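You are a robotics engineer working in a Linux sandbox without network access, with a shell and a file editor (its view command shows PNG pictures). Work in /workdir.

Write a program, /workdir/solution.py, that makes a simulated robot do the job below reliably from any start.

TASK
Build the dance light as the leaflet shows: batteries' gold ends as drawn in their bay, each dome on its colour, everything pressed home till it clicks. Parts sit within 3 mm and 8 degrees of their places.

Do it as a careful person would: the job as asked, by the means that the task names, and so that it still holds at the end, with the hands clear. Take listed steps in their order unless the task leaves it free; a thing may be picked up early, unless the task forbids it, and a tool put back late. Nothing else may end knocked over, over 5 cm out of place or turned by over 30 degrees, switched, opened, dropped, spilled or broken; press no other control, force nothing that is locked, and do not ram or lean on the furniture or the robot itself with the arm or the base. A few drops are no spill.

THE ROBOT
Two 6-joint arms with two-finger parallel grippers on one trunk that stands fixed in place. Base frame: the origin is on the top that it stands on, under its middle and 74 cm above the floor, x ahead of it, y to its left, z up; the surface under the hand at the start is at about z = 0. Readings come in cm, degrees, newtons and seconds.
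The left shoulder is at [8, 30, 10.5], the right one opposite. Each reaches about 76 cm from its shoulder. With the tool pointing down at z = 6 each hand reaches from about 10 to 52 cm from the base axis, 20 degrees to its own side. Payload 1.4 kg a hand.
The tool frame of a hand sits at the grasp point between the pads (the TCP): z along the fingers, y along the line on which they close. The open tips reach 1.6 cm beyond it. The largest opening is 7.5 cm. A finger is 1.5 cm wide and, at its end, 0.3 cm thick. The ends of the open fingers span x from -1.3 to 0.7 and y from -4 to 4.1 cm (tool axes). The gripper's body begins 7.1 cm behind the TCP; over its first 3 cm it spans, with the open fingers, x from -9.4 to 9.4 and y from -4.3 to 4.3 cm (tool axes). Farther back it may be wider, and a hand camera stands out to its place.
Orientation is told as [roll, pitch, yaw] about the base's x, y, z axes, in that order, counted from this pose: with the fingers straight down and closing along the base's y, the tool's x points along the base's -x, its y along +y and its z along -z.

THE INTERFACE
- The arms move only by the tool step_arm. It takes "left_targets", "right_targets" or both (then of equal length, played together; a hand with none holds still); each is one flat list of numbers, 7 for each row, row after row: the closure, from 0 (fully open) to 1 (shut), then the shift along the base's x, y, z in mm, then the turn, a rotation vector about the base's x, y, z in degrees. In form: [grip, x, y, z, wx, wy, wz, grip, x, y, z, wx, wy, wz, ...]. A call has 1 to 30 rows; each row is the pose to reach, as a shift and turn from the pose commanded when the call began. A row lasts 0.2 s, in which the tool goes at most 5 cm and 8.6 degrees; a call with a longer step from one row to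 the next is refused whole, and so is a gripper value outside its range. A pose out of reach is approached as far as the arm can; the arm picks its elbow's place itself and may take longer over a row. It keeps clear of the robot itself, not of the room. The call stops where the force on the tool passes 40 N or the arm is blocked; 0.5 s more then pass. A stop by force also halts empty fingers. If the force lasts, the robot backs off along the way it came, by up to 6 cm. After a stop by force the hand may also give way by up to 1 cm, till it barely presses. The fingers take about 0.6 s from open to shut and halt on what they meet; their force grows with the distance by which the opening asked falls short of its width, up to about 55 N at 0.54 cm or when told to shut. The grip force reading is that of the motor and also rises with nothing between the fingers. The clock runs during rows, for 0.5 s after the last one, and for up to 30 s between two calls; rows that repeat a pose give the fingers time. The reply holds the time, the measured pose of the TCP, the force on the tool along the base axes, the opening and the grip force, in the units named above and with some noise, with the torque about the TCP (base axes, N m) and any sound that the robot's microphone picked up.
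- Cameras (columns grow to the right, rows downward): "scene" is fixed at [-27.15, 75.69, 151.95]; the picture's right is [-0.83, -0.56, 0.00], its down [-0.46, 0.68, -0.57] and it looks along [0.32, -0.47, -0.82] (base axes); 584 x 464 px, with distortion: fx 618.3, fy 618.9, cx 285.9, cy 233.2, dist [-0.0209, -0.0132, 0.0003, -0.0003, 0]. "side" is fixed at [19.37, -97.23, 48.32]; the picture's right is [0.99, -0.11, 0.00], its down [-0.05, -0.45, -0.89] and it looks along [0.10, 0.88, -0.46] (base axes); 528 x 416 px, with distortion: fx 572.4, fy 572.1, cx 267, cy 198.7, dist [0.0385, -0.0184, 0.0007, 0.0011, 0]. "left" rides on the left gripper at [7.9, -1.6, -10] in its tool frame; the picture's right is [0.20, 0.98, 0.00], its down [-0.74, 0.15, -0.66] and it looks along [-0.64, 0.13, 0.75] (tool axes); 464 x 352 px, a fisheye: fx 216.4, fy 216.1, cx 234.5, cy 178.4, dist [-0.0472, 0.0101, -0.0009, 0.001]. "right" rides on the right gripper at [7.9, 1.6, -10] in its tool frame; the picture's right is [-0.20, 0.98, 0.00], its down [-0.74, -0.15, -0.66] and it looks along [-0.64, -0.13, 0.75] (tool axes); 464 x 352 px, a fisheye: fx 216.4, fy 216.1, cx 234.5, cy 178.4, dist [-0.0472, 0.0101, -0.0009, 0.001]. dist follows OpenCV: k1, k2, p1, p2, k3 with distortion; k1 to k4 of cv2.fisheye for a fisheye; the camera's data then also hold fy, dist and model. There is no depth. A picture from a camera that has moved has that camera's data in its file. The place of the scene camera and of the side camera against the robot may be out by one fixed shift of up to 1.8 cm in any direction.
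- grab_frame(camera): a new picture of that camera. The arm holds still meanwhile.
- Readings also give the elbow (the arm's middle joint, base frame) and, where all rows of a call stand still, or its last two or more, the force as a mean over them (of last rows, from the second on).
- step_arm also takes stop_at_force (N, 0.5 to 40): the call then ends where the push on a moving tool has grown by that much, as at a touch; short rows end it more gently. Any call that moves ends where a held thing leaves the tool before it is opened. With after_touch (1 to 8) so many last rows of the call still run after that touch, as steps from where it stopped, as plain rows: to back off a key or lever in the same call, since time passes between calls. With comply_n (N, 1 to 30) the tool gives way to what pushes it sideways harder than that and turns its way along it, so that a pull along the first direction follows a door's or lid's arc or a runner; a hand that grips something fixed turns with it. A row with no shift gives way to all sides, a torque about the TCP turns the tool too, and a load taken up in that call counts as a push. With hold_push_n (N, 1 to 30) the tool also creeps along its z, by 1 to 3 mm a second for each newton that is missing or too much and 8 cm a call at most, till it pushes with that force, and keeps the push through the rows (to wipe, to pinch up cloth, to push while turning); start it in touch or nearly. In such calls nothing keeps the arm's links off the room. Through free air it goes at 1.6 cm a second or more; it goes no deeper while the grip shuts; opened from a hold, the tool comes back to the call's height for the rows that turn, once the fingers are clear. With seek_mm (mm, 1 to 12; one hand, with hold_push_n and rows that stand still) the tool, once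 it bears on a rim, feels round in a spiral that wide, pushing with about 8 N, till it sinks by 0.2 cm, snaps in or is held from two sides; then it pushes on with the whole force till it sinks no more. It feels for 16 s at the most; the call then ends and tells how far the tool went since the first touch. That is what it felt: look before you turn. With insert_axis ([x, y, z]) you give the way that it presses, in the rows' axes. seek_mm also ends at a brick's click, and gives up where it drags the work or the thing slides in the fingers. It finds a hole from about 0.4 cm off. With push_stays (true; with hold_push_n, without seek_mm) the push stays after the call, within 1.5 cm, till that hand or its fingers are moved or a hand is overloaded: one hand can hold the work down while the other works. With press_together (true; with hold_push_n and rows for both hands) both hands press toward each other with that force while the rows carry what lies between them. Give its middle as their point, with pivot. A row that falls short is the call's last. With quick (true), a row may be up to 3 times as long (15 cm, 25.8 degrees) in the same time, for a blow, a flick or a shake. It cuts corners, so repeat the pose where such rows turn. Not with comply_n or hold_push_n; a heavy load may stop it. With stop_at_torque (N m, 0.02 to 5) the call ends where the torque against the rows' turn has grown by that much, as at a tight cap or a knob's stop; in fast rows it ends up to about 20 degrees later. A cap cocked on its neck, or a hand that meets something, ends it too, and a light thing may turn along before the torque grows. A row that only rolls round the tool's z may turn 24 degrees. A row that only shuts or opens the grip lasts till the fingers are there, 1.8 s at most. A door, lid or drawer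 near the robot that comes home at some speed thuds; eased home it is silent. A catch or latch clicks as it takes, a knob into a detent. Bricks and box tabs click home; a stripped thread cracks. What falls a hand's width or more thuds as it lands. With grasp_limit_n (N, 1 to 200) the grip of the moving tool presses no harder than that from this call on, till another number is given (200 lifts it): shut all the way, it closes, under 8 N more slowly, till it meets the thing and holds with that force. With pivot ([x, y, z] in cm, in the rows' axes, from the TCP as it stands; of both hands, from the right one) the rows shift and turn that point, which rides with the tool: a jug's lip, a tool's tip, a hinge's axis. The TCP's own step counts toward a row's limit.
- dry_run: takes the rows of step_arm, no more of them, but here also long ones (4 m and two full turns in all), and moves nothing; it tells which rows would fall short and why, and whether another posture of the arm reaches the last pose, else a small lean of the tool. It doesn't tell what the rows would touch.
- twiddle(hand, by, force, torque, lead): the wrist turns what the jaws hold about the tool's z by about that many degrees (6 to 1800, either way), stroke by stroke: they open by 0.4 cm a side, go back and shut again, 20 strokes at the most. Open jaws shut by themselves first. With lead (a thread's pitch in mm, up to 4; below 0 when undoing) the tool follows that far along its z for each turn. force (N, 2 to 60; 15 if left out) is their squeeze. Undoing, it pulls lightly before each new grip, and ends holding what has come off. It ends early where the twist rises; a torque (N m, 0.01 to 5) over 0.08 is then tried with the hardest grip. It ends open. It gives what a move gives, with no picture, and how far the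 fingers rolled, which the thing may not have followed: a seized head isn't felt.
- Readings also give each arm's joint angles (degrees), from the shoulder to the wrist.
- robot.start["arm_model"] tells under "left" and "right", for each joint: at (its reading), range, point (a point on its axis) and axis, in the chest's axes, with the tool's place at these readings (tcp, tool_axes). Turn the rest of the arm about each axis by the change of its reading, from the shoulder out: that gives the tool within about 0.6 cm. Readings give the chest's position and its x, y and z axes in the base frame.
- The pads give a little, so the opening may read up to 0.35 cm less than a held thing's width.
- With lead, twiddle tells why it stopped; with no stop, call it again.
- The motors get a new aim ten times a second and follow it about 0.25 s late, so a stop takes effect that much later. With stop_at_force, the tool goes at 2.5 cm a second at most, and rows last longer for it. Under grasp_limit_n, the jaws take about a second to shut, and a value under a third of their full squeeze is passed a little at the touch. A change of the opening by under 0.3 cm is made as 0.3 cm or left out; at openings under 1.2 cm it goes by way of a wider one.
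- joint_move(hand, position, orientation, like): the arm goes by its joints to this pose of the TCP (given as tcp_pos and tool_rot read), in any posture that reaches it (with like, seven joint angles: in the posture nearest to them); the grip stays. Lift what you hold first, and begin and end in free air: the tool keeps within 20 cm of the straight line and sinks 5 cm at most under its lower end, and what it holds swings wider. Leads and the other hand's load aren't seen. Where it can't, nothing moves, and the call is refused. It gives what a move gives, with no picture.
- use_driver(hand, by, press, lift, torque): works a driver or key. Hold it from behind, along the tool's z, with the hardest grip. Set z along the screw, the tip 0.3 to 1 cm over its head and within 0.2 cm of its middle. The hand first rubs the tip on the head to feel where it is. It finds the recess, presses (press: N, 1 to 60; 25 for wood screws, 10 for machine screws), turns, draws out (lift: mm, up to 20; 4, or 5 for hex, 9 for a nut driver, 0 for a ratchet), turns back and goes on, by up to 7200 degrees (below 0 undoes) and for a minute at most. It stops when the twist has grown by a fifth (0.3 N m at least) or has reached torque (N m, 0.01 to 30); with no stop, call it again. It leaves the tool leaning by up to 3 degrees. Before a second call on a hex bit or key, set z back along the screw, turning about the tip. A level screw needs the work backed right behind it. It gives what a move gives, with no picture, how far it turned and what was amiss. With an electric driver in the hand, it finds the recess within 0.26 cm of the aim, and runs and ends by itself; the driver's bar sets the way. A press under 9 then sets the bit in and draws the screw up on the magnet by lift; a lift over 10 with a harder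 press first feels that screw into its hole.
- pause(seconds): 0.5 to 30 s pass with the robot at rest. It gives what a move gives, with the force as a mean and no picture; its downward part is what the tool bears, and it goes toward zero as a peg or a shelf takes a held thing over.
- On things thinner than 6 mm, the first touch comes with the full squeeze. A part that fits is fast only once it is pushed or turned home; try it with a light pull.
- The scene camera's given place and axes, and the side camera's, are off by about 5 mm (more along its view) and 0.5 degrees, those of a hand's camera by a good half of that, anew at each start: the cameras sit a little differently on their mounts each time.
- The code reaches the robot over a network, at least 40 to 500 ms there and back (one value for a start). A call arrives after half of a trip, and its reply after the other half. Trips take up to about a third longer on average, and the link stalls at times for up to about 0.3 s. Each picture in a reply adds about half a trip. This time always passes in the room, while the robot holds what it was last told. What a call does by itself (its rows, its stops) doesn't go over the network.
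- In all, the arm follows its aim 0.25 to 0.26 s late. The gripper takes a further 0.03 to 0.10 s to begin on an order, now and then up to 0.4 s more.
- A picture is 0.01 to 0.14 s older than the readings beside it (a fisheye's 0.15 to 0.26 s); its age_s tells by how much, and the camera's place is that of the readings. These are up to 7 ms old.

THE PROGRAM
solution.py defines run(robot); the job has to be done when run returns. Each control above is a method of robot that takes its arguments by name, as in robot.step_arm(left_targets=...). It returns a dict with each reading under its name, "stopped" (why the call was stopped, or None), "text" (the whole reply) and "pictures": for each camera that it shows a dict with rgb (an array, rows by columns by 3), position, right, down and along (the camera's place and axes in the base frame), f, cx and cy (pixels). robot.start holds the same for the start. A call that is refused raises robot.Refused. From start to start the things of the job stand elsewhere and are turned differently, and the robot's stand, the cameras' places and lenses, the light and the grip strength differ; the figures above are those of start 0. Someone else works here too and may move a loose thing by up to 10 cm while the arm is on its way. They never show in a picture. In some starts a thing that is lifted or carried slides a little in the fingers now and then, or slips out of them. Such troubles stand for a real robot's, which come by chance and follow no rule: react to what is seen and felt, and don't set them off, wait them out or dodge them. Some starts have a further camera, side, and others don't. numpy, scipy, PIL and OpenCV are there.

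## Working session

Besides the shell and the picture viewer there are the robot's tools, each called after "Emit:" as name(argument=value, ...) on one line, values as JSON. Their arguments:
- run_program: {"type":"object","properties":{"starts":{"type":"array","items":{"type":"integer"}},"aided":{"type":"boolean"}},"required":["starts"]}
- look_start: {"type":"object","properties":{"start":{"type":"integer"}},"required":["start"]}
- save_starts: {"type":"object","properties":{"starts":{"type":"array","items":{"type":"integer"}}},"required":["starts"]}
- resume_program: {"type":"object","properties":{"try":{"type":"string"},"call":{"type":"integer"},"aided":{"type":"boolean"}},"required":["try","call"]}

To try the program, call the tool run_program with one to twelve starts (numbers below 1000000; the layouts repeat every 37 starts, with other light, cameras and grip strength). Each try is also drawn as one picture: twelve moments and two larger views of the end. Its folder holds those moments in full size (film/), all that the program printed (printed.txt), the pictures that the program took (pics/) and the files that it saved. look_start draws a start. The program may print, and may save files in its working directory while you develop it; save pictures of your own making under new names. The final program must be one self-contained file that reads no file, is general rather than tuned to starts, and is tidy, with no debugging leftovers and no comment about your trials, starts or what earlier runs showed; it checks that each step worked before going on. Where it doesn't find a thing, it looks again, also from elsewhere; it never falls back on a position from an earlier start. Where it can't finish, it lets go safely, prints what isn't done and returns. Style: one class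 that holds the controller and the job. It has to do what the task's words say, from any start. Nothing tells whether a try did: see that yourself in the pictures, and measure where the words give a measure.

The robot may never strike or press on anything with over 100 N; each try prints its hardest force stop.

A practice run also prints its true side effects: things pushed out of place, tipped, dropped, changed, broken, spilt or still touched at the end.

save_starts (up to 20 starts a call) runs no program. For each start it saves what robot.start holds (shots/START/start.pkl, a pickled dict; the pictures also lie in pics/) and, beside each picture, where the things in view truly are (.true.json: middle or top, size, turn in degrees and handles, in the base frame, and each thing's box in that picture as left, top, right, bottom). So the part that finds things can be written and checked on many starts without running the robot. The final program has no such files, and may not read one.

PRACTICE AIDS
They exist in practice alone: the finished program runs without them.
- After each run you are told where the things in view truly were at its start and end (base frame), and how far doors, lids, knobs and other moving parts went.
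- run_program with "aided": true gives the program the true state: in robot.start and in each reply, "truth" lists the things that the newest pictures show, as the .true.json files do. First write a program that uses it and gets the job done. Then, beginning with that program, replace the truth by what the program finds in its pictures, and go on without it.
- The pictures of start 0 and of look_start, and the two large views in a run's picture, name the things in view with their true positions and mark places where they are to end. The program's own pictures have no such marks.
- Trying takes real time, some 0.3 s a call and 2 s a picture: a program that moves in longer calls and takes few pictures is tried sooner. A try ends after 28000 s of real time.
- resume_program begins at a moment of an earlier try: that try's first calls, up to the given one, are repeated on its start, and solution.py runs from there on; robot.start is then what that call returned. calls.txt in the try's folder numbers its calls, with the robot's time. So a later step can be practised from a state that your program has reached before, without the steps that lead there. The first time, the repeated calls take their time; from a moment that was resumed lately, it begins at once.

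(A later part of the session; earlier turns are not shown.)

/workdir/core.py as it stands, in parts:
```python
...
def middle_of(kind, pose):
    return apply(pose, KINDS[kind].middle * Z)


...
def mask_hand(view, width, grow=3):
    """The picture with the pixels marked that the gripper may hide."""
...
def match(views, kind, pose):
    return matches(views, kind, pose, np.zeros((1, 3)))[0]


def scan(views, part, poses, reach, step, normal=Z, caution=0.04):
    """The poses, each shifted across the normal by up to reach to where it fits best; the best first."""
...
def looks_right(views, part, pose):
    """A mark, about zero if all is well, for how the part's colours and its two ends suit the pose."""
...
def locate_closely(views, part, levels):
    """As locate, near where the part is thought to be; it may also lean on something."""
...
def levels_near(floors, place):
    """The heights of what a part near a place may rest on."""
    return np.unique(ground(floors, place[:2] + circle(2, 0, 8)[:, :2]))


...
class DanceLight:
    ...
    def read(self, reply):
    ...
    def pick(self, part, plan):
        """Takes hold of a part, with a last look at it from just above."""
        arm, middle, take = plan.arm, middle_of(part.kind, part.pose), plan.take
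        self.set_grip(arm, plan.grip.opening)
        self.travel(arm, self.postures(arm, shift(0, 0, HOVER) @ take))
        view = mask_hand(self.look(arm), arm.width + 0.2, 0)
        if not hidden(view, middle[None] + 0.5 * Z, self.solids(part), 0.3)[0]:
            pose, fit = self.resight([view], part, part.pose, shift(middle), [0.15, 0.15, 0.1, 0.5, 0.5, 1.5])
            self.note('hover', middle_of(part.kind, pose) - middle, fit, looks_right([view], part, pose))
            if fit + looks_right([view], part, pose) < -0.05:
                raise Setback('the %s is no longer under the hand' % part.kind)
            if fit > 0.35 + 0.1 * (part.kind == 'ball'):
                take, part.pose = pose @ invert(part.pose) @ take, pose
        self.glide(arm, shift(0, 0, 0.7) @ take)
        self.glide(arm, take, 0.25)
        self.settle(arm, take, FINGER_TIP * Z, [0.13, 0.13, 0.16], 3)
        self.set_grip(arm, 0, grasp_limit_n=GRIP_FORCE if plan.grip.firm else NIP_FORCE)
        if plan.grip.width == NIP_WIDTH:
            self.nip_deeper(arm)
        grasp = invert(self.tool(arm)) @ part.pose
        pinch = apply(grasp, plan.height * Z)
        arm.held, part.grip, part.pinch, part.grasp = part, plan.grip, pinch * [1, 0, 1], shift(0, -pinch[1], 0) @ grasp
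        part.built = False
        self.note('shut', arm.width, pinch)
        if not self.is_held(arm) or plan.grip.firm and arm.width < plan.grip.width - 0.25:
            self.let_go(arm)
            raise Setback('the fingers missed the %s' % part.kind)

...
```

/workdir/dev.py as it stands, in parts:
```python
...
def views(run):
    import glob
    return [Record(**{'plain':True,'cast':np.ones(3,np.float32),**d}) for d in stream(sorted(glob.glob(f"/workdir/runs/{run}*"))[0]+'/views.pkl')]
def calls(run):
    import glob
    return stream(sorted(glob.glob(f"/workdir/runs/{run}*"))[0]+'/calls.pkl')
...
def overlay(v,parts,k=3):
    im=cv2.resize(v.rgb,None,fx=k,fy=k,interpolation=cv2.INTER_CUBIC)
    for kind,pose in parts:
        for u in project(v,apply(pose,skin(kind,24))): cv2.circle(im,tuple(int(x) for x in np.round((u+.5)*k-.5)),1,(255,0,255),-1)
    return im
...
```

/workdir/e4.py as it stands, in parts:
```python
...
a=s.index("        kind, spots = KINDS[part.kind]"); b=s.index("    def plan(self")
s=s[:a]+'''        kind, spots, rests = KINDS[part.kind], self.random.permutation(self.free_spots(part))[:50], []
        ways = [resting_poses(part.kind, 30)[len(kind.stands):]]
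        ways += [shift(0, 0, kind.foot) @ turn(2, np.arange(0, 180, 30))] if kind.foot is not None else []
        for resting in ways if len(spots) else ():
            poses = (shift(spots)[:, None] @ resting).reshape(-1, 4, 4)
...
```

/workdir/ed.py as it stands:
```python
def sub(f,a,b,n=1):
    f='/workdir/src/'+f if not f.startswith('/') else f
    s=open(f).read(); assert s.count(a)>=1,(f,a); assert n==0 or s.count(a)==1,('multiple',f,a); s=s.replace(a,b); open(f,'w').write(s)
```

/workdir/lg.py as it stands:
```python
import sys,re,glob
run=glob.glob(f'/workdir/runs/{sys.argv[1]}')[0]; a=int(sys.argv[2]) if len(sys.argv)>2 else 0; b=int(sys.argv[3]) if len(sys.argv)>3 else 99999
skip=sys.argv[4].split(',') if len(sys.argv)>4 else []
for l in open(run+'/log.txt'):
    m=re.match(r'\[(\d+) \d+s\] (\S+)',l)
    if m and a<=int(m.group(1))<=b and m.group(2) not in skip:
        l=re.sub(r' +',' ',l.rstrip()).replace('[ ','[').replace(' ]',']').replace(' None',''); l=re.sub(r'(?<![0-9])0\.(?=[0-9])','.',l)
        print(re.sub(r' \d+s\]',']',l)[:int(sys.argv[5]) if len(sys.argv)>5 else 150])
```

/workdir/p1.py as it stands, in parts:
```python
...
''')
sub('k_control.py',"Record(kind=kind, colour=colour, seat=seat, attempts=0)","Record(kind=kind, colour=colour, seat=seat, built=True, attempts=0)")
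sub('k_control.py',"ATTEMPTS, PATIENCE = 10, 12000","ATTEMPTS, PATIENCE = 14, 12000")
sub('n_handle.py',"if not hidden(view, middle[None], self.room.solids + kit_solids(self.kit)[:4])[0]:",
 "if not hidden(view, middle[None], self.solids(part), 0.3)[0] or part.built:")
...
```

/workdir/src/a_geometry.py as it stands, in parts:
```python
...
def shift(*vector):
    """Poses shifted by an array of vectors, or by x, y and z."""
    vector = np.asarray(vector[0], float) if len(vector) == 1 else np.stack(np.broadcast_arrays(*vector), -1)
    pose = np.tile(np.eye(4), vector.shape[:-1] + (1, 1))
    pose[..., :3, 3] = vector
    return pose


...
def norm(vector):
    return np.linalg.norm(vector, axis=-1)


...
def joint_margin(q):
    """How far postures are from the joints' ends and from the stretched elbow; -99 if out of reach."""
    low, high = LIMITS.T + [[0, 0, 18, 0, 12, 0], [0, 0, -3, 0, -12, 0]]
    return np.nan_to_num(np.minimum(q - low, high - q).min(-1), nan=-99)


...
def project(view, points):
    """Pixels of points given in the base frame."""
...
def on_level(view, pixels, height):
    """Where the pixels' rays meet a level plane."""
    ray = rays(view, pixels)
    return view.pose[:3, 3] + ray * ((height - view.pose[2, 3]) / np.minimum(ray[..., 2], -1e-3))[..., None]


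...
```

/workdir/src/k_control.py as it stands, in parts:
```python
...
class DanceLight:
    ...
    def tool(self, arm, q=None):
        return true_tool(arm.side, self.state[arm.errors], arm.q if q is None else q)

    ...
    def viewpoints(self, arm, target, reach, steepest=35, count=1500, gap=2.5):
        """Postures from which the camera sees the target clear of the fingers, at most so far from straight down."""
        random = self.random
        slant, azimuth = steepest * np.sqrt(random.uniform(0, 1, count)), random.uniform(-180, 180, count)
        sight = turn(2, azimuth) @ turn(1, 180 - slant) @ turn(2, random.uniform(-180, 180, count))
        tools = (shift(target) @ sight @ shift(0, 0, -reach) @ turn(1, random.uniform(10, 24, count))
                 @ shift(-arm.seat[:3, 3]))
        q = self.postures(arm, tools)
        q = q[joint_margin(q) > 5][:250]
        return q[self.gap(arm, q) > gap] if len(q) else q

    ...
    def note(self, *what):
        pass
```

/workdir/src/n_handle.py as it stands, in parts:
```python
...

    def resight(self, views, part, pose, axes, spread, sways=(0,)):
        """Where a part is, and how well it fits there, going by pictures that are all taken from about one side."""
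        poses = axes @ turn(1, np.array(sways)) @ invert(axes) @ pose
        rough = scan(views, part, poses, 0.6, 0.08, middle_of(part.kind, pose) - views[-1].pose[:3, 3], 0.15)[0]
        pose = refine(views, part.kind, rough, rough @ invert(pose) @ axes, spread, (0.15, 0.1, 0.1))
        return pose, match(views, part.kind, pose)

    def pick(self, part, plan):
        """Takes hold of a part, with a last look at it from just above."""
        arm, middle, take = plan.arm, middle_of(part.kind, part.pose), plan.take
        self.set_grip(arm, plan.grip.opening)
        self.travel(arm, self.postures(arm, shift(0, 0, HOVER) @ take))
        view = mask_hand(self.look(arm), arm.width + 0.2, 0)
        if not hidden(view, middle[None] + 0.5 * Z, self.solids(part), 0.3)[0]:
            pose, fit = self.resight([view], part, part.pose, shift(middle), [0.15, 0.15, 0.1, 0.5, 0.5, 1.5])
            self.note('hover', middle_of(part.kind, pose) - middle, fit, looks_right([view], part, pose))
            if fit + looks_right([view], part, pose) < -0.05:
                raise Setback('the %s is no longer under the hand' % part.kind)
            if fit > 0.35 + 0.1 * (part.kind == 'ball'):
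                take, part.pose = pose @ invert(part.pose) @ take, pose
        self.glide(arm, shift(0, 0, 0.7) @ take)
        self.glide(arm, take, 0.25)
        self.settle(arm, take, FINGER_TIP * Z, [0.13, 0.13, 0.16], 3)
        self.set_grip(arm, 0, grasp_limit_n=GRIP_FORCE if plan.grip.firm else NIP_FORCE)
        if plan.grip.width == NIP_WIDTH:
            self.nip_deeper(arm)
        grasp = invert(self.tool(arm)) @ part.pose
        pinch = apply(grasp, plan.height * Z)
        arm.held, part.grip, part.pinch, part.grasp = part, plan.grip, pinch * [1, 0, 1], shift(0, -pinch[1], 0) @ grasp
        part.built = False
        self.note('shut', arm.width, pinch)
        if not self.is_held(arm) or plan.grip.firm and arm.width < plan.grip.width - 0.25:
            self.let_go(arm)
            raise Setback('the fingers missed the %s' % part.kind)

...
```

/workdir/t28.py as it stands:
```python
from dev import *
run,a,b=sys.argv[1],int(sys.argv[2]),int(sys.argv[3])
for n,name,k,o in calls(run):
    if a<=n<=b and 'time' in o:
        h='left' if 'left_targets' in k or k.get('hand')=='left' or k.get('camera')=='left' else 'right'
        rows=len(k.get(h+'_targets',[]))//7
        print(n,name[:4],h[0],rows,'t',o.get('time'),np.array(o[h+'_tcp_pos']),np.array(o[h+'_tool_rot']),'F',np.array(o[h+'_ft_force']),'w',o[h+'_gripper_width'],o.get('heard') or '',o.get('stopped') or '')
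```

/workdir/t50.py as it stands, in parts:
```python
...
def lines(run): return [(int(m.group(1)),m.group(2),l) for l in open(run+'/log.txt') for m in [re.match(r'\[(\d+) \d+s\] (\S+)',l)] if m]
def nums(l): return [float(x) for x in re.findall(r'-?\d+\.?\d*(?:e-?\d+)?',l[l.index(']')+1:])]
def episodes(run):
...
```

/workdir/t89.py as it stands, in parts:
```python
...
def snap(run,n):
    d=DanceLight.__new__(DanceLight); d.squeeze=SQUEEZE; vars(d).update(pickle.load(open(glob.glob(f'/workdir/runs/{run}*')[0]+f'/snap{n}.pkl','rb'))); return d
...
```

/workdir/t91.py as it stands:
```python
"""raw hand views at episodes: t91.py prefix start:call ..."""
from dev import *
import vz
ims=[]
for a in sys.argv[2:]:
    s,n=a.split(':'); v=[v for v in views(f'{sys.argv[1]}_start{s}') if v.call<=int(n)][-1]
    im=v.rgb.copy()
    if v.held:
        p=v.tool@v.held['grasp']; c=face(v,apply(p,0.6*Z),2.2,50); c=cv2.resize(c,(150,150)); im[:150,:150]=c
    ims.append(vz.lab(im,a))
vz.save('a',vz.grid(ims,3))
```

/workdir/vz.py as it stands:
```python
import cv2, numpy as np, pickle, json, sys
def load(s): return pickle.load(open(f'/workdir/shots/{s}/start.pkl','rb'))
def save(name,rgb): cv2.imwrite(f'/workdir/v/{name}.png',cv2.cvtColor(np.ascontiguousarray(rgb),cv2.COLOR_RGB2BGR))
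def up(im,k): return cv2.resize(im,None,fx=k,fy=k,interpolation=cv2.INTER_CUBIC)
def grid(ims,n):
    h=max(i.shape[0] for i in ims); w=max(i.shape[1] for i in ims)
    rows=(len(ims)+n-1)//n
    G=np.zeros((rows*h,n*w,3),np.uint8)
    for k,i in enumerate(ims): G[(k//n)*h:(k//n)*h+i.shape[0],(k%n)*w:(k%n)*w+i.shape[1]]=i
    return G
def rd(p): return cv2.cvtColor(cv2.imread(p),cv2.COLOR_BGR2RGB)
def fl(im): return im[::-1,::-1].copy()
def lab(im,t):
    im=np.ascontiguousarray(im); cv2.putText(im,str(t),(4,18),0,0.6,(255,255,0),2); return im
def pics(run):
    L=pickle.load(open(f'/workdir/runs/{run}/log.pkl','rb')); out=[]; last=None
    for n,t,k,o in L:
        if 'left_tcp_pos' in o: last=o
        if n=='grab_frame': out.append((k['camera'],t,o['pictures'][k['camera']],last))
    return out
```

```bash
cd /workdir; cp fallback_037.py solution.py; cat runs/040_start63/log.txt runs/040_start64/log.txt | cut -c1-140
```

```text
[5 9s] kit left [ -12.38    7.72   -0.97    6.61   -0.17 -175.91] [  15.8     7.54 -175.05]
[8 14s] again [ 24.   2. 101.  62.  61.  36.] [ 0.07  0.08  0.05 -0.02  0.05  0.05] [ 0.04 -0.   -0.02  0.18 -0.13 -0.02] [-0.41  0.42  0.23
[11 19s] kit left [ 0.32  0.48 -0.16  1.92  0.7   0.55] [  14.94    8.61 -177.98]
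[14 24s] again [64. -2. 90. 81. 96. 14.] [ 0.03 -0.03 -0.07 -0.    0.03  0.03] [-0.01  0.03  0.03  0.15  0.03 -0.05] [ 0.59 -0.82 -0.1   0.3
[17 28s] kit left [-0.08 -0.15 -0.02 -0.53  0.45  0.04] [  14.93    8.61 -177.74]
[20 33s] again [ 50. -34. 123.  64.  79. -27.] [-0.05 -0.04  0.04  0.01 -0.02 -0.04] [ 0.01 -0.   -0.02  0.04  0.    0.05] [-0.57 -0.2   0.2
[23 38s] kit left [-0.51 -0.27 -0.12 -1.28  0.41  0.32] [  15.66    8.69 -176.68]
[26 43s] again [ 90. -58. 135.  59. 102. -53.] [-0.13  0.04  0.01  0.01 -0.15 -0.08] [ 0.   -0.03 -0.02 -0.05  0.08  0.02] [-1.01 -0.19  0.3
[29 47s] kit left [ 0.5   0.01 -0.    1.26 -0.62 -0.52] [  15.13    8.68 -176.46]
[32 52s] again [ 69.  -7.  96.  82.  84. -81.] [ 0.11  0.07 -0.1   0.03  0.11  0.1 ] [-0.    0.03  0.01  0.03 -0.07 -0.02] [ 0.42  0.54 -0.3
[35 56s] kit left [-0.11 -0.38 -0.44 -1.41  0.26 -0.15] [  14.98    8.83 -177.1 ]
[38 61s] again [  42.  -54.  135.   66.   63. -107.] [-0.05 -0.05  0.1  -0.03 -0.03 -0.05] [-0.   -0.01 -0.03  0.01 -0.    0.07] [ 0.63 -0.2
[42 69s] kit left [-0.27  0.05  0.11 -0.08 -0.46  0.7 ] [  15.14    8.96 -176.82]
[45 75s] again [ 69. -44. 124.  68. 105.  65.] [-0.01  0.06 -0.01  0.04  0.04  0.02] [-0.02 -0.01 -0.04  0.08  0.02 -0.04] [ 0.18 -0.57  1.3
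[48 79s] kit left [ 0.26  0.24  0.33  0.55 -0.77 -0.3 ] [  15.      8.7  -176.74]
[51 84s] again [ 12. -37. 131.  78.  64.  78.] [-0.    0.    0.05  0.01  0.03  0.06] [ 0.02 -0.01 -0.02 -0.14 -0.14  0.02] [ 0.16  0.27  0.4
[5 8s] kit left [-13.48  11.04   1.     7.38   0.54 167.53] [ 18.63  11.14 166.51]
[8 13s] again [ 23.   3. 101.  63.  61.  36.] [-0.01  0.03  0.06  0.   -0.05  0.  ] [ 0.04  0.   -0.03  0.02  0.02 -0.01] [ 0.46  0.44  0.61
[11 17s] kit left [-0.34 -0.25 -0.19 -1.42 -0.83 -0.17] [ 19.29  10.31 168.14]
[14 22s] again [ 56. -32. 127.  59.  95.  13.] [-0.01  0.04  0.    0.05 -0.07 -0.09] [ 0.02 -0.01 -0.03 -0.06 -0.07 -0.03] [ 0.89 -0.17  0.3
[19 28s] kit left [-0.38 -0.08  0.15  0.18 -0.17  0.63] [ 19.28  10.18 168.89]
[22 33s] again [112. -37. 129.  76. 123. -26.] [-0.06 -0.02  0.08 -0.03  0.01  0.05] [-0.02 -0.03 -0.02 -0.03 -0.04  0.03] [-0.33 -0.17  0.5
[27 39s] kit left [-0.14  0.05  0.    0.18 -0.32 -0.12] [ 19.32  10.08 168.76]
[30 44s] again [ 58.  -3. 103.  76.  80. -45.] [0.03 0.05 0.05 0.02 0.01 0.11] [ 0.02 -0.03 -0.03  0.01 -0.08  0.02] [-0.05  0.48  0.28 -0.1
[33 48s] kit left [-0.33 -0.34  0.04 -0.21  0.93  0.11] [ 19.64  10.37 168.72]
[36 52s] again [ 83. -44. 124.  78.  93. -83.] [0.19 0.05 0.04 0.03 0.15 0.15] [ 0.01 -0.02 -0.03 -0.07  0.02 -0.01] [ 0.22 -0.03  0.35  0.5
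[39 55s] kit left [ 0.52 -0.17 -0.58 -1.58 -0.65 -0.18] [ 19.38   9.73 167.94]
[42 60s] again [  42.  -52.  131.   76.   69. -106.] [-0.06 -0.03  0.05 -0.   -0.02 -0.06] [ 0.   -0.01 -0.04 -0.04  0.06  0.09] [-0.18 -0.5
[49 72s] again [ 81. -36. 122.  82. 118.  82.] [0.15 0.06 0.07 0.05 0.14 0.19] [ 0.02 -0.02 -0.03 -0.05 -0.01 -0.02] [0.25 0.24 0.35 0.78 0.
[55 80s] again [ 31. -46. 128.  84.  80. 105.] [-0.05  0.04  0.02  0.03 -0.01  0.03] [ 0.   -0.01 -0.03  0.02 -0.05  0.02] [-0.7  -0.08  0.4
```

```bash
cd /workdir; cat > t98.py <<'E'
"""hover fit against outcome: t98.py GLOB..."""
import sys,glob,re,collections
import numpy as np
R=collections.defaultdict(list)
for f in sorted(sum([glob.glob(f'runs/{g}/log.txt') for g in sys.argv[1:]],[])):
    kind=None; h=None
    L=open(f).read().split('\n')
    for i,l in enumerate(L):
        m=re.match(r'\[(\d+) \d+s\] (\S+) ?(.*)',l)
        if not m: continue
        n,w,rest=m.groups()
        if w in('=====','fasten'): kind=rest.split()[0]
        if w=='plan': h=None
        if w=='hover':
            v=[float(x) for x in re.findall(r'-?\d+\.?\d*',rest)]; h=(np.linalg.norm(v[:3]),v[3],v[4])
            if 'no longer' in L[i+1]: R[kind].append((f.split('/')[1],n,*h,'GONE'))
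        if w=='shut':
            miss='missed' in L[i+1] or 'missed' in L[min(i+2,len(L)-1)]
            R[kind].append((f.split('/')[1],n,*(h or (0,9,0)),'MISS' if miss else ''))
for k,r in R.items():
    fit=np.array([x[3] for x in r]); off=np.array([x[2] for x in r])
    print(k,len(r),'blind',(fit==9).sum(),'fit pct',np.percentile(fit[fit<9],[5,25,50]).round(2),'off pct',np.percentile(off[fit<9],[50,90,100]).round(2))
    print('   ',' '.join('%s:%s o%.1f f%.2f %.1f %s;'%(x[0].replace('_start',''),*x[1:]) for x in r if x[5] or x[3]<.3)[:1500])
E
python3 t98.py '036*' '037*'
```

```text
battery 86 blind 0 fit pct [0.44 0.64 0.7 ] off pct [0.1  0.19 0.28]
    03763:94 o0.1 f0.69 -0.1 MISS; 03763:121 o0.1 f0.67 -0.0 MISS; 03763:145 o0.1 f0.65 -0.0 MISS; 03763:246 o0.2 f0.64 -0.0 MISS; 03763:267 o0.2 f0.67 -0.0 MISS;
cover 28 blind 0 fit pct [0.44 0.76 0.86] off pct [0.17 0.24 0.53]
    03763:368 o0.5 f0.52 -0.0 MISS; 03763:397 o0.3 f0.22 -0.0 MISS;
bulb 278 blind 4 fit pct [0.47 0.62 0.71] off pct [0.11 0.24 0.8 ]
    03639:509 o0.0 f0.59 0.1 MISS; 03639:530 o0.1 f0.68 0.1 MISS; 03639:552 o0.1 f0.70 0.1 MISS; 03655:389 o0.1 f0.64 0.1 MISS; 03655:411 o0.1 f0.64 0.1 MISS; 03657:287 o0.1 f0.82 0.1 MISS; 03761:382 o0.1 f0.80 -0.0 MISS; 03763:957 o0.0 f0.28 0.1 ; 03766:190 o0.2 f0.36 -0.5 GONE; 03766:355 o0.1 f0.29 -0.5 GONE; 03766:367 o0.1 f0.28 -0.5 GONE; 03767:301 o0.0 f0.81 0.1 MISS; 03767:321 o0.2 f0.87 0.1 MISS; 03770:329 o0.2 f0.55 -0.2 MISS;
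dome 249 blind 0 fit pct [0.62 0.76 0.81] off pct [0.1  0.2  0.36]
    03658:599 o0.0 f0.26 -0.5 GONE; 03658:625 o0.2 f0.77 -0.1 MISS; 03658:687 o0.1 f0.36 -0.6 GONE; 03658:782 o0.1 f0.31 -0.6 GONE; 03658:908 o0.1 f0.32 -0.6 GONE; 03658:921 o0.1 f0.28 -0.6 GONE;
knob 32 blind 0 fit pct [0.46 0.7  0.84] off pct [0.12 0.15 0.29]
    03656:905 o0.3 f0.04 -0.6 GONE;
spindle 22 blind 0 fit pct [0.43 0.47 0.55] off pct [0.09 0.21 0.47]
    
ball 43 blind 0 fit pct [0.29 0.56 0.67] off pct [0.15 0.33 0.69]
    03639:1007 o0.1 f0.28 -0.0 ; 03642:1104 o0.7 f0.16 -0.0 MISS; 03657:1084 o0.5 f0.03 -0.0 MISS;
```

```bash
cd /workdir; export OMP_NUM_THREADS=1 OPENBLAS_NUM_THREADS=1; python3 lg.py 037_start66 175 225 "kit press" 170 | head -20; python3 lg.py 037_start66 340 400 "kit press" 170 | head -24; python3 t91.py 037 66:190 66:355 66:367 63:368 63:397 63:94
```

```text
[175] hook 0 [.05 -.12 .17 -.25 -.14 -.38] [3.6 -.4 7.]
[176] snap cover
[176] press 18 [.06 .08 -.36] [.5 .4 18.2] True
[180] ===== bulb [-2.4 0. 4.65] [47.15 22.45 1.65]
[186] inspect 2 [.09 .21 -.16] [-.98 -.18 0.] 1.03 .6
[186] plan left True .6 1.4 [.75 .13 -.64] [.52 .38 -.77] [76.91 28.41 97.02 70.54 124.25 -59.8]
[190] hover [-.11 .09 -.16] .36 -.52
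[190] Setback: the bulb is no longer under the hand
[194] ===== bulb [8. 0. 4.65] [41.43 22.57 1.52]
[198] inspect 2 [.01 -.02 .08] [-.94 .34 0.] 1.0 .59
[198] plan left True 3.9 1.4 [.66 -.24 -.71] [.71 -0. -.71] [81.26 24.77 104.63 40.02 132.56 -100.17]
[202] hover [0. -0. .02] .66 .08
[207] shut 1.26 [.19 .09 1.35]
[215] held [.05 -.02 0.] .28 .66 1.26
[220] peck [0. 0. 0.] [-.08 -.03 -.06] 3.0 .6 .07
[221] snap bulb
[221] press 18 [-.16 .02 -.57] [0. 1.4 18.4] True
[225] ===== bulb [.2 4.5 4.65] [33.65 28.27 1.74]
[340] peck [0. 0. 0.] [-.01 -.03 -.04] 2.3 .65 .07
[341] snap bulb
[341] press 18 [-.26 -.2 -.41] [-.3 4.3 15.5] True
[345] ===== bulb [.2 -4.5 4.65] [47.22 22.85 1.49]
[351] inspect 2 [.06 .03 .07] [-.98 -.2 -0.] 1.03 .67
[351] plan left True -1.04 1.4 [.75 .16 -.64] [-.52 -.38 -.77] [35.74 25.38 102.22 65.36 50.21 68.14]
[355] hover [.09 .05 .03] .29 -.48
[355] Setback: the bulb is no longer under the hand
[359] ===== bulb [-2.4 0. 4.65] [47.28 22.91 1.56]
[363] inspect 2 [-.03 0. 0.] [-.98 -.21 -0.] 1.04 .58
[363] plan left True -1.18 1.4 [.75 .16 -.64] [-.52 -.38 -.77] [27.85 30.71 94.73 73.24 52.64 58.68]
[367] hover [.06 .04 .01] .28 -.46
[367] Setback: the bulb is no longer under the hand
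[371] ===== bulb [.2 -4.5 4.65] [47.25 22.92 1.56]
[376] inspect 2 [-.01 0. -.02] [-.98 -.19 -0.] 1.02 .62
[376] plan left [28.45 33.22 1.5] -3.12 1.4 [.09 .02 -1.] [.04 -.08 -1.] [-4.83 -2.81 128.97 50.57 84.03 -63.12]
[379] hover [.07 .04 .01] .9 .14
[384] shut 1.26 [-.08 .06 1.31]
[398] inspect 2 [-.07 -.03 .07] [-.52 .85 -0.] .96 .66
[398] plan left True 1.28 1.4 [.4 -.65 -.64] [.52 .38 -.77] [84.01 34.38 87.53 78.48 121.92 -51.75]
```

View /workdir/v/a.png

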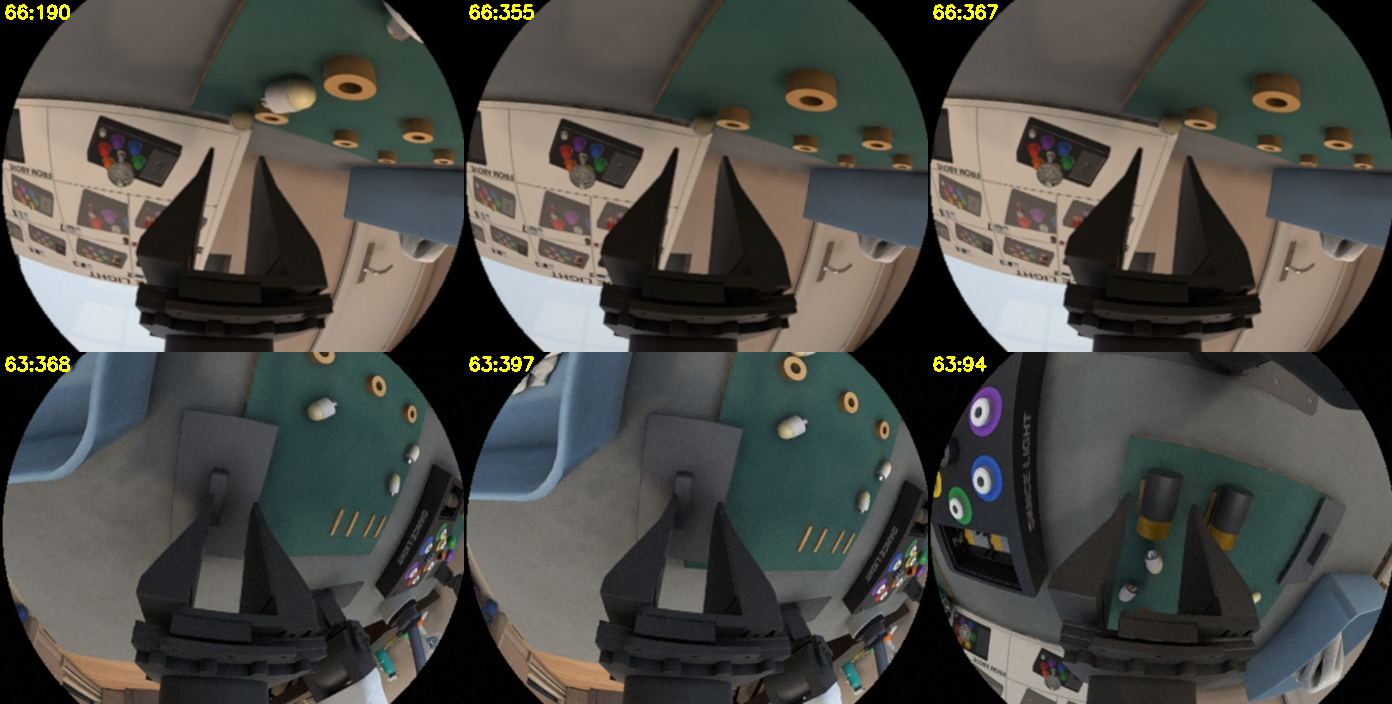

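```bash
cd /workdir; export OMP_NUM_THREADS=1 OPENBLAS_NUM_THREADS=1; python3 - <<'E'
from ed import sub
sub('n_handle.py',"def resight(self, views, part, pose, axes, spread, sways=(0,)):","def resight(self, views, part, pose, axes, spread, sways=(0,), reach=0.6):")
sub('n_handle.py',"rough = scan(views, part, poses, 0.6, 0.08,","rough = scan(views, part, poses, reach, 0.08,")
sub('n_handle.py',"""            pose, fit = self.resight([view], part, part.pose, shift(middle), [0.15, 0.15, 0.1, 0.5, 0.5, 1.5])
            self.note('hover', middle_of(part.kind, pose) - middle, fit, looks_right([view], part, pose))
            if fit + looks_right([view], part, pose) < -0.05:
""","""            near, far = (self.resight([view], part, part.pose, shift(middle), [0.15, 0.15, 0.1, 0.5, 0.5, 1.5], reach=reach)
                         for reach in (0.6, 1.6))
            pose, fit = far if far[1] > max(near[1], 0.3) + 0.15 else near
            self.note('hover', middle_of(part.kind, pose) - middle, fit, looks_right([view], part, pose), near[1], far[1])
            if fit + 0.4 * looks_right([view], part, pose) < 0:
""")
sub('k_control.py',"q = q[joint_margin(q) > 5][:250]","q = q[(joint_margin(q) > 5) & (q[:, 1] > -38)][:250]  # an arm that leans far back hangs otherwise in its gears")
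E
python3 build.py; cat > t84.py <<'E'
from t89 import *
import re
def case(run,call):
    L=open(f'runs/{run}/log.txt').read().split('\n'); P=[(int(m[1]),m[2]) for m in (re.match(r'\[(\d+) \d+s\] (.*)',l) for l in L) if m]
    n0,head=[(n,t) for n,t in P if n<call and t.startswith('=====')][-1]
    sn=max(n for n in (int(re.search(r'snap(\d+)',f)[1]) for f in glob.glob(f'runs/{run}/snap*')) if n<=n0)
    d=snap(run,sn); d.note=lambda *a:None
    V=[v for v in views(run) if n0<v.call<=call]; hov=V[-1]
    nplan=[n for n,t in P if n<call and t.startswith('plan')][-1]; ni=[(n,t) for n,t in P if n<call and t.startswith('inspect')][-1]
    k=int(ni[1].split()[1]); W=[v for v in V if v.call<=ni[0]][-k:]
    kind=head.split()[1]; place=np.array([float(x) for x in re.findall(r'-?\d+\.?\d*',head.split('[')[-1])])
    part=Record(kind=kind,colour=head.split()[2] if kind=='dome' else None,pose=shift(on_level(W[0],project(W[0],place),place[2])))
    if [n for n,t in P if n0<n<nplan and t.startswith('plan')]: part.pose=shift(hov.tool[:3,3]*[1,1,0])
    pose,fit,lead=locate_closely(W,part,levels_near(d.room.floors,part.pose[:3,3]))
    part.pose=pose; middle=middle_of(kind,pose); view=mask_hand(hov,hov.width+.2,0)
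    t=time.time(); R=[d.resight([view],part,pose,shift(middle),[0.15, 0.15, 0.1, 0.5, 0.5, 1.5],reach=r) for r in (.6,1.6)]
    print(run,call,kind,round(fit,2),*['%s %.2f'%(middle_of(kind,p)-middle,f) for p,f in R],'%.1fs'%(time.time()-t),flush=True)
    return overlay(hov,[(kind,R[1][0])],2)[:500,150:750]
ims=[case(*a) for a in (('037_start63',368),('037_start63',397),('036_start42',1104),('036_start57',1084),('036_start39',1007),('037_start66',190))]
cv2.imwrite('v/a.png',np.vstack([np.hstack(ims[:3]),np.hstack(ims[3:])])[...,::-1])
E
python3 t84.py
```

```text
037_start63 368 cover 0.72 [0.01 0.52 0.08] 0.52 [0.01 0.52 0.08] 0.52 0.2s
037_start63 397 cover 0.5 [0.12 0.15 0.25] 0.22 [0.12 0.15 0.25] 0.22 0.3s
036_start42 1104 ball 0.42 [-0.29  0.57 -0.43] 0.10 [-0.29  0.57 -0.43] 0.10 0.1s
036_start57 1084 ball 0.59 [ 0.45  0.01 -0.01] 0.03 [ 0.51  0.   -0.07] 0.04 0.1s
036_start39 1007 ball 0.61 [ 0.05  0.07 -0.03] 0.28 [ 0.05  0.07 -0.03] 0.28 0.1s
037_start66 190 bulb 1.03 [-0.12  0.08 -0.16] 0.36 [-0.12  0.08 -0.16] 0.36 0.2s
```

View /workdir/v/a.png

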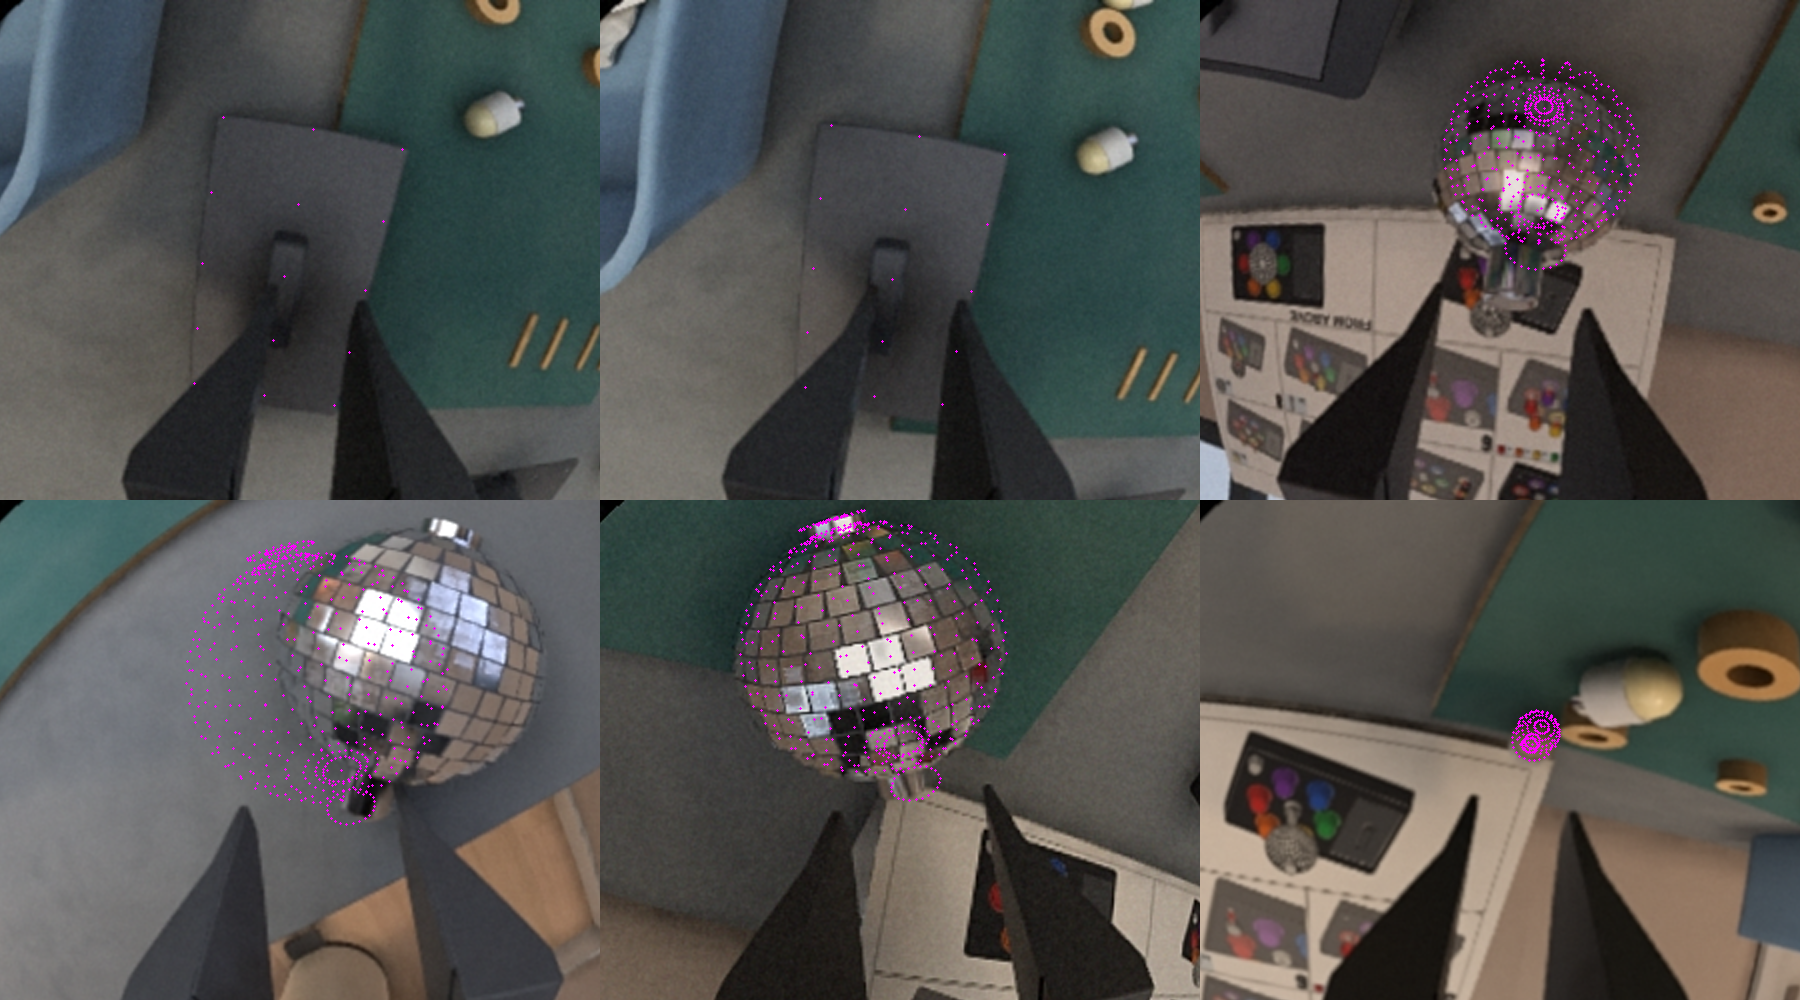

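```bash
cd /workdir; python3 lg.py 037_start63 78 470 "kit press peck" 190 | cut -c1-200 | head -75; python3 t28.py 037_start63 366 376;  python3 t28.py 037_start63 93 100
```

```text
[78] stock bulb:.41@30,27 yellow:.39@27,-12 knob:.39@42,-28 red:.38@32,-29 blue:.37@38,-23 purple:.35@12,-26 bulb:.33@35,42 green:.31@18,-13 orange:.29@13,-13 bulb:.29@28,41 bulb:.22@25,29 b
[81] gold [.57 .57]
[81] ===== battery [-8.15 -2.53 2.1] [19.43 27.17 2.13]
[87] inspect 2 [-.01 .25 -.01] [1. 0. -0.] .6 .45
[87] plan left [38. 8. 1.3] 7.26 2.6 [-.18 -0. -.98] [-.09 .15 -.98] [40.45 46.06 64.57 73.14 95.98 -18.47]
[91] hover [-.01 .07 .06] .69 -.15
[94] shut 2.74 [-.05 .16 .83]
[97] Setback: the fingers missed the battery
[101] ===== battery [-8.15 2.53 2.1] [19.4 27.49 2.19]
[106] inspect 2 [-.14 -.08 -.25] [1. -.01 0.] .56 .47
[109] inspect 3 [-.09 -.07 -.18] [1. -.01 -0.] .59 .51
[112] inspect 4 [-.12 -.07 -.22] [1. 0. -0.] .59 .49
[112] plan left [34. -2. 1.3] 6.85 2.6 [-.35 -0. -.94] [.17 .3 -.94] [62.77 51.74 57.79 75.71 109.54 -54.8]
[116] hover [.06 -.08 .08] .67 -.0
[121] shut 2.74 [-.11 -.05 .82]
[124] Setback: the fingers missed the battery
[128] ===== battery [-8.15 -2.53 2.1] [19.34 27.34 2.04]
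[133] inspect 2 [.01 .13 .06] [1. -.01 -0.] .43 .42
[135] inspect 3 [.04 .09 .09] [1. 0. -.01] .5 .49
[138] inspect 4 [.06 .1 .11] [1. -0. -.01] .47 .37
[138] plan left [40. 2. 1.3] 7.33 2.6 [-.35 0. -.94] [.17 .3 -.94] [53.88 50.19 60.51 71.73 110.98 -64.01]
[141] hover [-.03 -.09 -.01] .65 -.0
[145] shut 2.74 [.04 0. .83]
[148] Setback: the fingers missed the battery
[152] ===== battery [-8.15 2.53 2.1] [19.37 27.35 2.15]
[156] inspect 2 [-.13 .09 -.16] [1. -.01 -.01] .5 .44
[159] inspect 3 [-.14 .08 -.13] [1. -.01 -.01] .42 .42
[162] inspect 4 [-.14 .03 -.14] [1. -0. -0.] .45 .44
[162] plan left [36. 14. 1.3] 6.85 2.6 [-.5 0. -.86] [-.25 -.43 -.87] [9.37 28.84 101.97 55.8 64.49 67.19]
[166] hover [.02 -.03 .05] .63 -.0
[170] shut 2.48 [.06 -.01 1.22]
[186] inspect 2 [-.02 -.02 .02] [.52 .86 -.01] .51 .36
[189] inspect 3 [.04 .02 -.02] [.51 .86 -0.] .53 .4
[191] inspect 4 [.03 .04 -.04] [.52 .86 -0.] .55 .41
[191] plan left True 9.31 2.6 [-0. -0. -1.] [-0. 0. -1.] [54.68 18.81 103.46 52.12 92.53 -31.67]
[195] hover [-.04 -.08 -.09] .66 -.15
[200] shut 2.48 [.01 .01 .77]
[205] kit left [.13 -.03 -.3 .83 -.38 .43] [15.97 8.87 -176.64]
[207] held [.03 -.03 .02] 3.94 .56 2.48
[212] peck [0. 0. -0.] [-.17 -0. -.02] 5.3 .89 .1
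[213] snap battery
[213] press 18 [-.11 -.17 -.28] [1.6 -.9 19.8] True
[215] pop battery
[219] kit left [-.3 .03 -.02 .73 -.11 .1] [16.09 8.87 -176.57]
[219] fasten battery left [-0. 0. -1.] 6.33
[222] hover [-.12 .08 -.2] .62 -.15
[227] shut 2.48 [.05 .01 .91]
[228] snap battery
[228] press 18 [-.16 -.19 -.33] [-1.1 2.2 16.8] True
[232] ===== battery [-8.15 -2.53 2.1] [19.34 32.73 1.96]
[237] inspect 2 [.11 .3 .11] [1. .01 -0.] .67 .47
[237] plan left [28. 34. 2.1] 7.35 2.6 [-.5 -.01 -.86] [-.5 -0. -.87] [-5.71 29.79 101.83 73.44 95.39 -4.46]
[241] hover [.03 .17 .08] .64 -.0
[246] shut 2.74 [-.09 .06 .79]
[249] Setback: the fingers missed the battery
[253] ===== battery [-8.15 -2.53 2.1] [19.48 33.2 2.16]
[258] inspect 2 [-0. .02 -.08] [1. 0. -0.] .62 .44
[258] plan left [36. 0. 1.3] 7.35 2.6 [-.34 -0. -.94] [-.3 -.17 -.94] [34.45 47.79 65.31 70.6 74.15 63.62]
[262] hover [.11 .12 .11] .67 -.0
[267] shut 2.74 [-.03 .13 .92]
[270] Setback: the fingers missed the battery
[274] ===== battery [-8.15 -2.53 2.1] [19.59 33.34 2.18]
[279] inspect 2 [-.05 .19 .04] [1. .01 -0.] .56 .34
[281] inspect 3 [-.11 .18 .05] [1. .01 -0.] .49 .32
[283] inspect 4 [-.11 .17 .08] [1. .01 -0.] .55 .39
[283] plan left [38. -2. 1.3] 7.35 2.6 [-.5 -.01 -.86] [.43 .25 -.87] [63.29 41.64 80.3 53.66 122.49 -85.64]
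[287] hover [-.03 -.06 .02] .63 -.0
[293] shut 2.48 [-.09 .04 .86]
[308] inspect 2 [.09 -.47 -.06] [-.86 -.51 0.] .53 .24
[310] inspect 3 [.14 -.49 -.07] [-.86 -.5 -0.] .45 .31
[312] inspect 4 [.12 -.37 -.11] [-.87 -.5 -0.] .46 .36
[312] plan left True 9.73 2.6 [0. 0. -1.] [-0. 0. -1.] [49.06 10.1 114.71 49.7 92.26 -36.82]
[316] hover [.07 -.12 -.03] .7 -.15
[319] shut 2.48 [-0. .03 .69]
[326] held [.09 -0. -.03] 2.71 .6 2.48
366 step l 13 t 708.6 [20.58 48.98  4.24] [   6.2   11.9 -178.8] F [-6.2 -0.5 21.3] w 2.52  
367 step l 18 t 713.0 [20.77 49.02  4.26] [   5.9   12.3 -178.8] F [-6.   0.  21.2] w 2.52  
368 step l 2 t 714.6 [20.92 49.94  4.17] [   3.7   12.4 -179. ] F [-4.6  0.7 20.3] w 0.07  
369 step l 2 t 715.9 [21.03 50.56  4.16] [   2.2   12.7 -179.2] F [-4.5  1.9 18. ] w 1.87  
370 step l 12 t 719.1 [21.21 50.43  5.26] [   2.1   12.6 -179.3] F [-0.2  0.1 -0.7] w 1.87  
371 step l 3 t 720.5 [21.27 50.45  7.39] [   2.2   12.6 -179.3] F [ 0.2 -0.3 -1.4] w 1.87  
372 step l 1 t 721.7 [21.31 50.67 11.63] [   2.1   12.6 -179.1] F [-0.2  0.7 -2.3] w 1.87  
373 step l 20 t 726.4 [33.68 38.22 36.05] [ -7.6 -51.9  27.1] F [-0.7  0.8 -3.2] w 1.87  
374 step l 1 t 727.4 [33.67 37.33 37.54] [  0.1 -54.8  14.9] F [-1.   1.  -4.1] w 1.87  
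375 join l 0 t 728.4 [33.7  37.34 37.76] [ -0.1 -55.3  15.1] F [ 0.4 -0.6  2.1] w 1.87  
376 step r 1 t 729.5 [ 34.05 -37.39  37.79] [ -0.1 -55.3 -14.8] F [ 0.4 -1.7  0.9] w 7.49  
93 step l 4 t 209.3 [20.58 27.1   2.5 ] [1.8 5.4 0.8] F [-1.7  0.4  1.3] w 4.0  
94 step l 2 t 211.2 [20.53 27.03  2.5 ] [1.7 5.6 0.9] F [ 2.  -0.7  3. ] w 2.74  
95 step l 2 t 212.4 [20.52 27.03  2.5 ] [1.7 5.6 0.9] F [ 0.8 -0.3  1.1] w 3.35  
96 step l 5 t 214.3 [20.54 27.09  3.57] [1.7 5.6 0.7] F [-0.3  0.4 -1.6] w 3.35  
97 step l 3 t 215.7 [20.62 27.13  5.62] [1.6 5.5 0.6] F [ 0.2 -0.3 -0.5] w 3.35  
98 step l 9 t 218.2 [33.85 37.13 37.95] [ -0.7 -55.1  15. ] F [ 0.3 -0.4 -2.5] w 3.35  
99 join l 0 t 219.2 [34.   37.26 37.69] [ -0.6 -55.2  15.2] F [ 0.5 -0.7 -0.4] w 3.35  
100 step r 1 t 220.2 [ 34.13 -37.53  37.48] [ -0.2 -54.8 -14.7] F [-0.7  0.6 -1.9] w 7.49  
```

```bash
cd /workdir; grep -n -B3 -A16 "TRACE" runs/037_start62/log.txt | cut -c1-220 | head -40; grep -l "TRACE" runs/03[67]*/log.txt
```

```text
168-[659 1368s] ===== dome yellow [0.2 4.5 4. ] [ 30.44 -32.36   2.31]
169-[666 1384s] inspect 2 [ 0.37  0.   -0.02] [-0.35 -0.94  0.  ] 0.93 0.22
170-[666 1384s] plan right True 8.58 2.8 [ 0.27  0.71 -0.65] [ 0.63  0.13 -0.77] [  83.5   -11.53  144.93   27.62  128.58 -112.01]
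171:[667 1387s] TRACE Traceback (most recent call last):
172-  File "solution.py", line 2299, in guarded
173-    try: return action()
174-                ~~~~~~^^
175-  File "solution.py", line 2305, in do_one
176-    super().do_one()
177-    ~~~~~~~~~~~~~~^^
178-  File "solution.py", line 2224, in do_one
179-    self.build_in(part)
180-    ~~~~~~~~~~~~~^^^^^^
181-  File "solution.py", line 2151, in build_in
182-    self.pick(part, plan)
183-    ~~~~~~~~~^^^^^^^^^^^^
184-  File "solution.py", line 1853, in pick
185-    self.travel(arm, self.postures(arm, shift(0, 0, HOVER) @ take))
186-    ~~~~~~~~~~~^^^^^^^^^^^^^^^^^^^^^^^^^^^^^^^^^^^^^^^^^^^^^^^^^^^^
187-  File "solution.py", line 1490, in travel
runs/036_start54/log.txt
runs/037_start62/log.txt
```

```bash
cd /workdir; export OMP_NUM_THREADS=1 OPENBLAS_NUM_THREADS=1; grep -A32 "TRACE" runs/037_start62/log.txt | tail -14 | cut -c1-300; cat > t84.py <<'E'
from dev import *
a=b=c=0
for n,name,k,o in calls('037_start62'):
    if name=='step_arm':
        R=np.array(k.get('left_targets',k.get('right_targets'))).reshape(-1,7); R=np.vstack([np.zeros(7),R])
        r=Rotation.from_rotvec(R[:,4:],degrees=True)
        a=max(a,norm(np.diff(R[:,4:],axis=0)).max()); b=max(b,np.degrees((r[1:]*r[:-1].inv()).magnitude()).max()); c=max(c,norm(np.diff(R[:,1:4],axis=0)).max())
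print(a,b,c)
E
python3 t84.py
```

```text
  File "solution.py", line 1412, in follow
    if not self.drive(arm, self.lead(arm, path), pace):
           ~~~~~~~~~~^^^^^^^^^^^^^^^^^^^^^^^^^^^^^^^^^
  File "solution.py", line 1398, in drive
    return all(self.send(arm, commands[first:first + 20], **options) for first in range(0, len(commands), 20))
  File "solution.py", line 1398, in <genexpr>
    return all(self.send(arm, commands[first:first + 20], **options) for first in range(0, len(commands), 20))
               ~~~~~~~~~^^^^^^^^^^^^^^^^^^^^^^^^^^^^^^^^^^^^^^^^^^^^
  File "solution.py", line 1376, in send
    self.read(self.robot.step_arm(**{arm.name + '_targets': rows.ravel().tolist()}, **options))
              ~~~~~~~~~~~~~~~~~~~^^^^^^^^^^^^^^^^^^^^^^^^^^^^^^^^^^^^^^^^^^^^^^^^^^^^^^^^^^^^^
  File "solution.py", line 2260, in call
    o=getattr(s._r,name)(**k); s.n+=1
9.391736612144635 8.186032337021377 44.861466155992815
```

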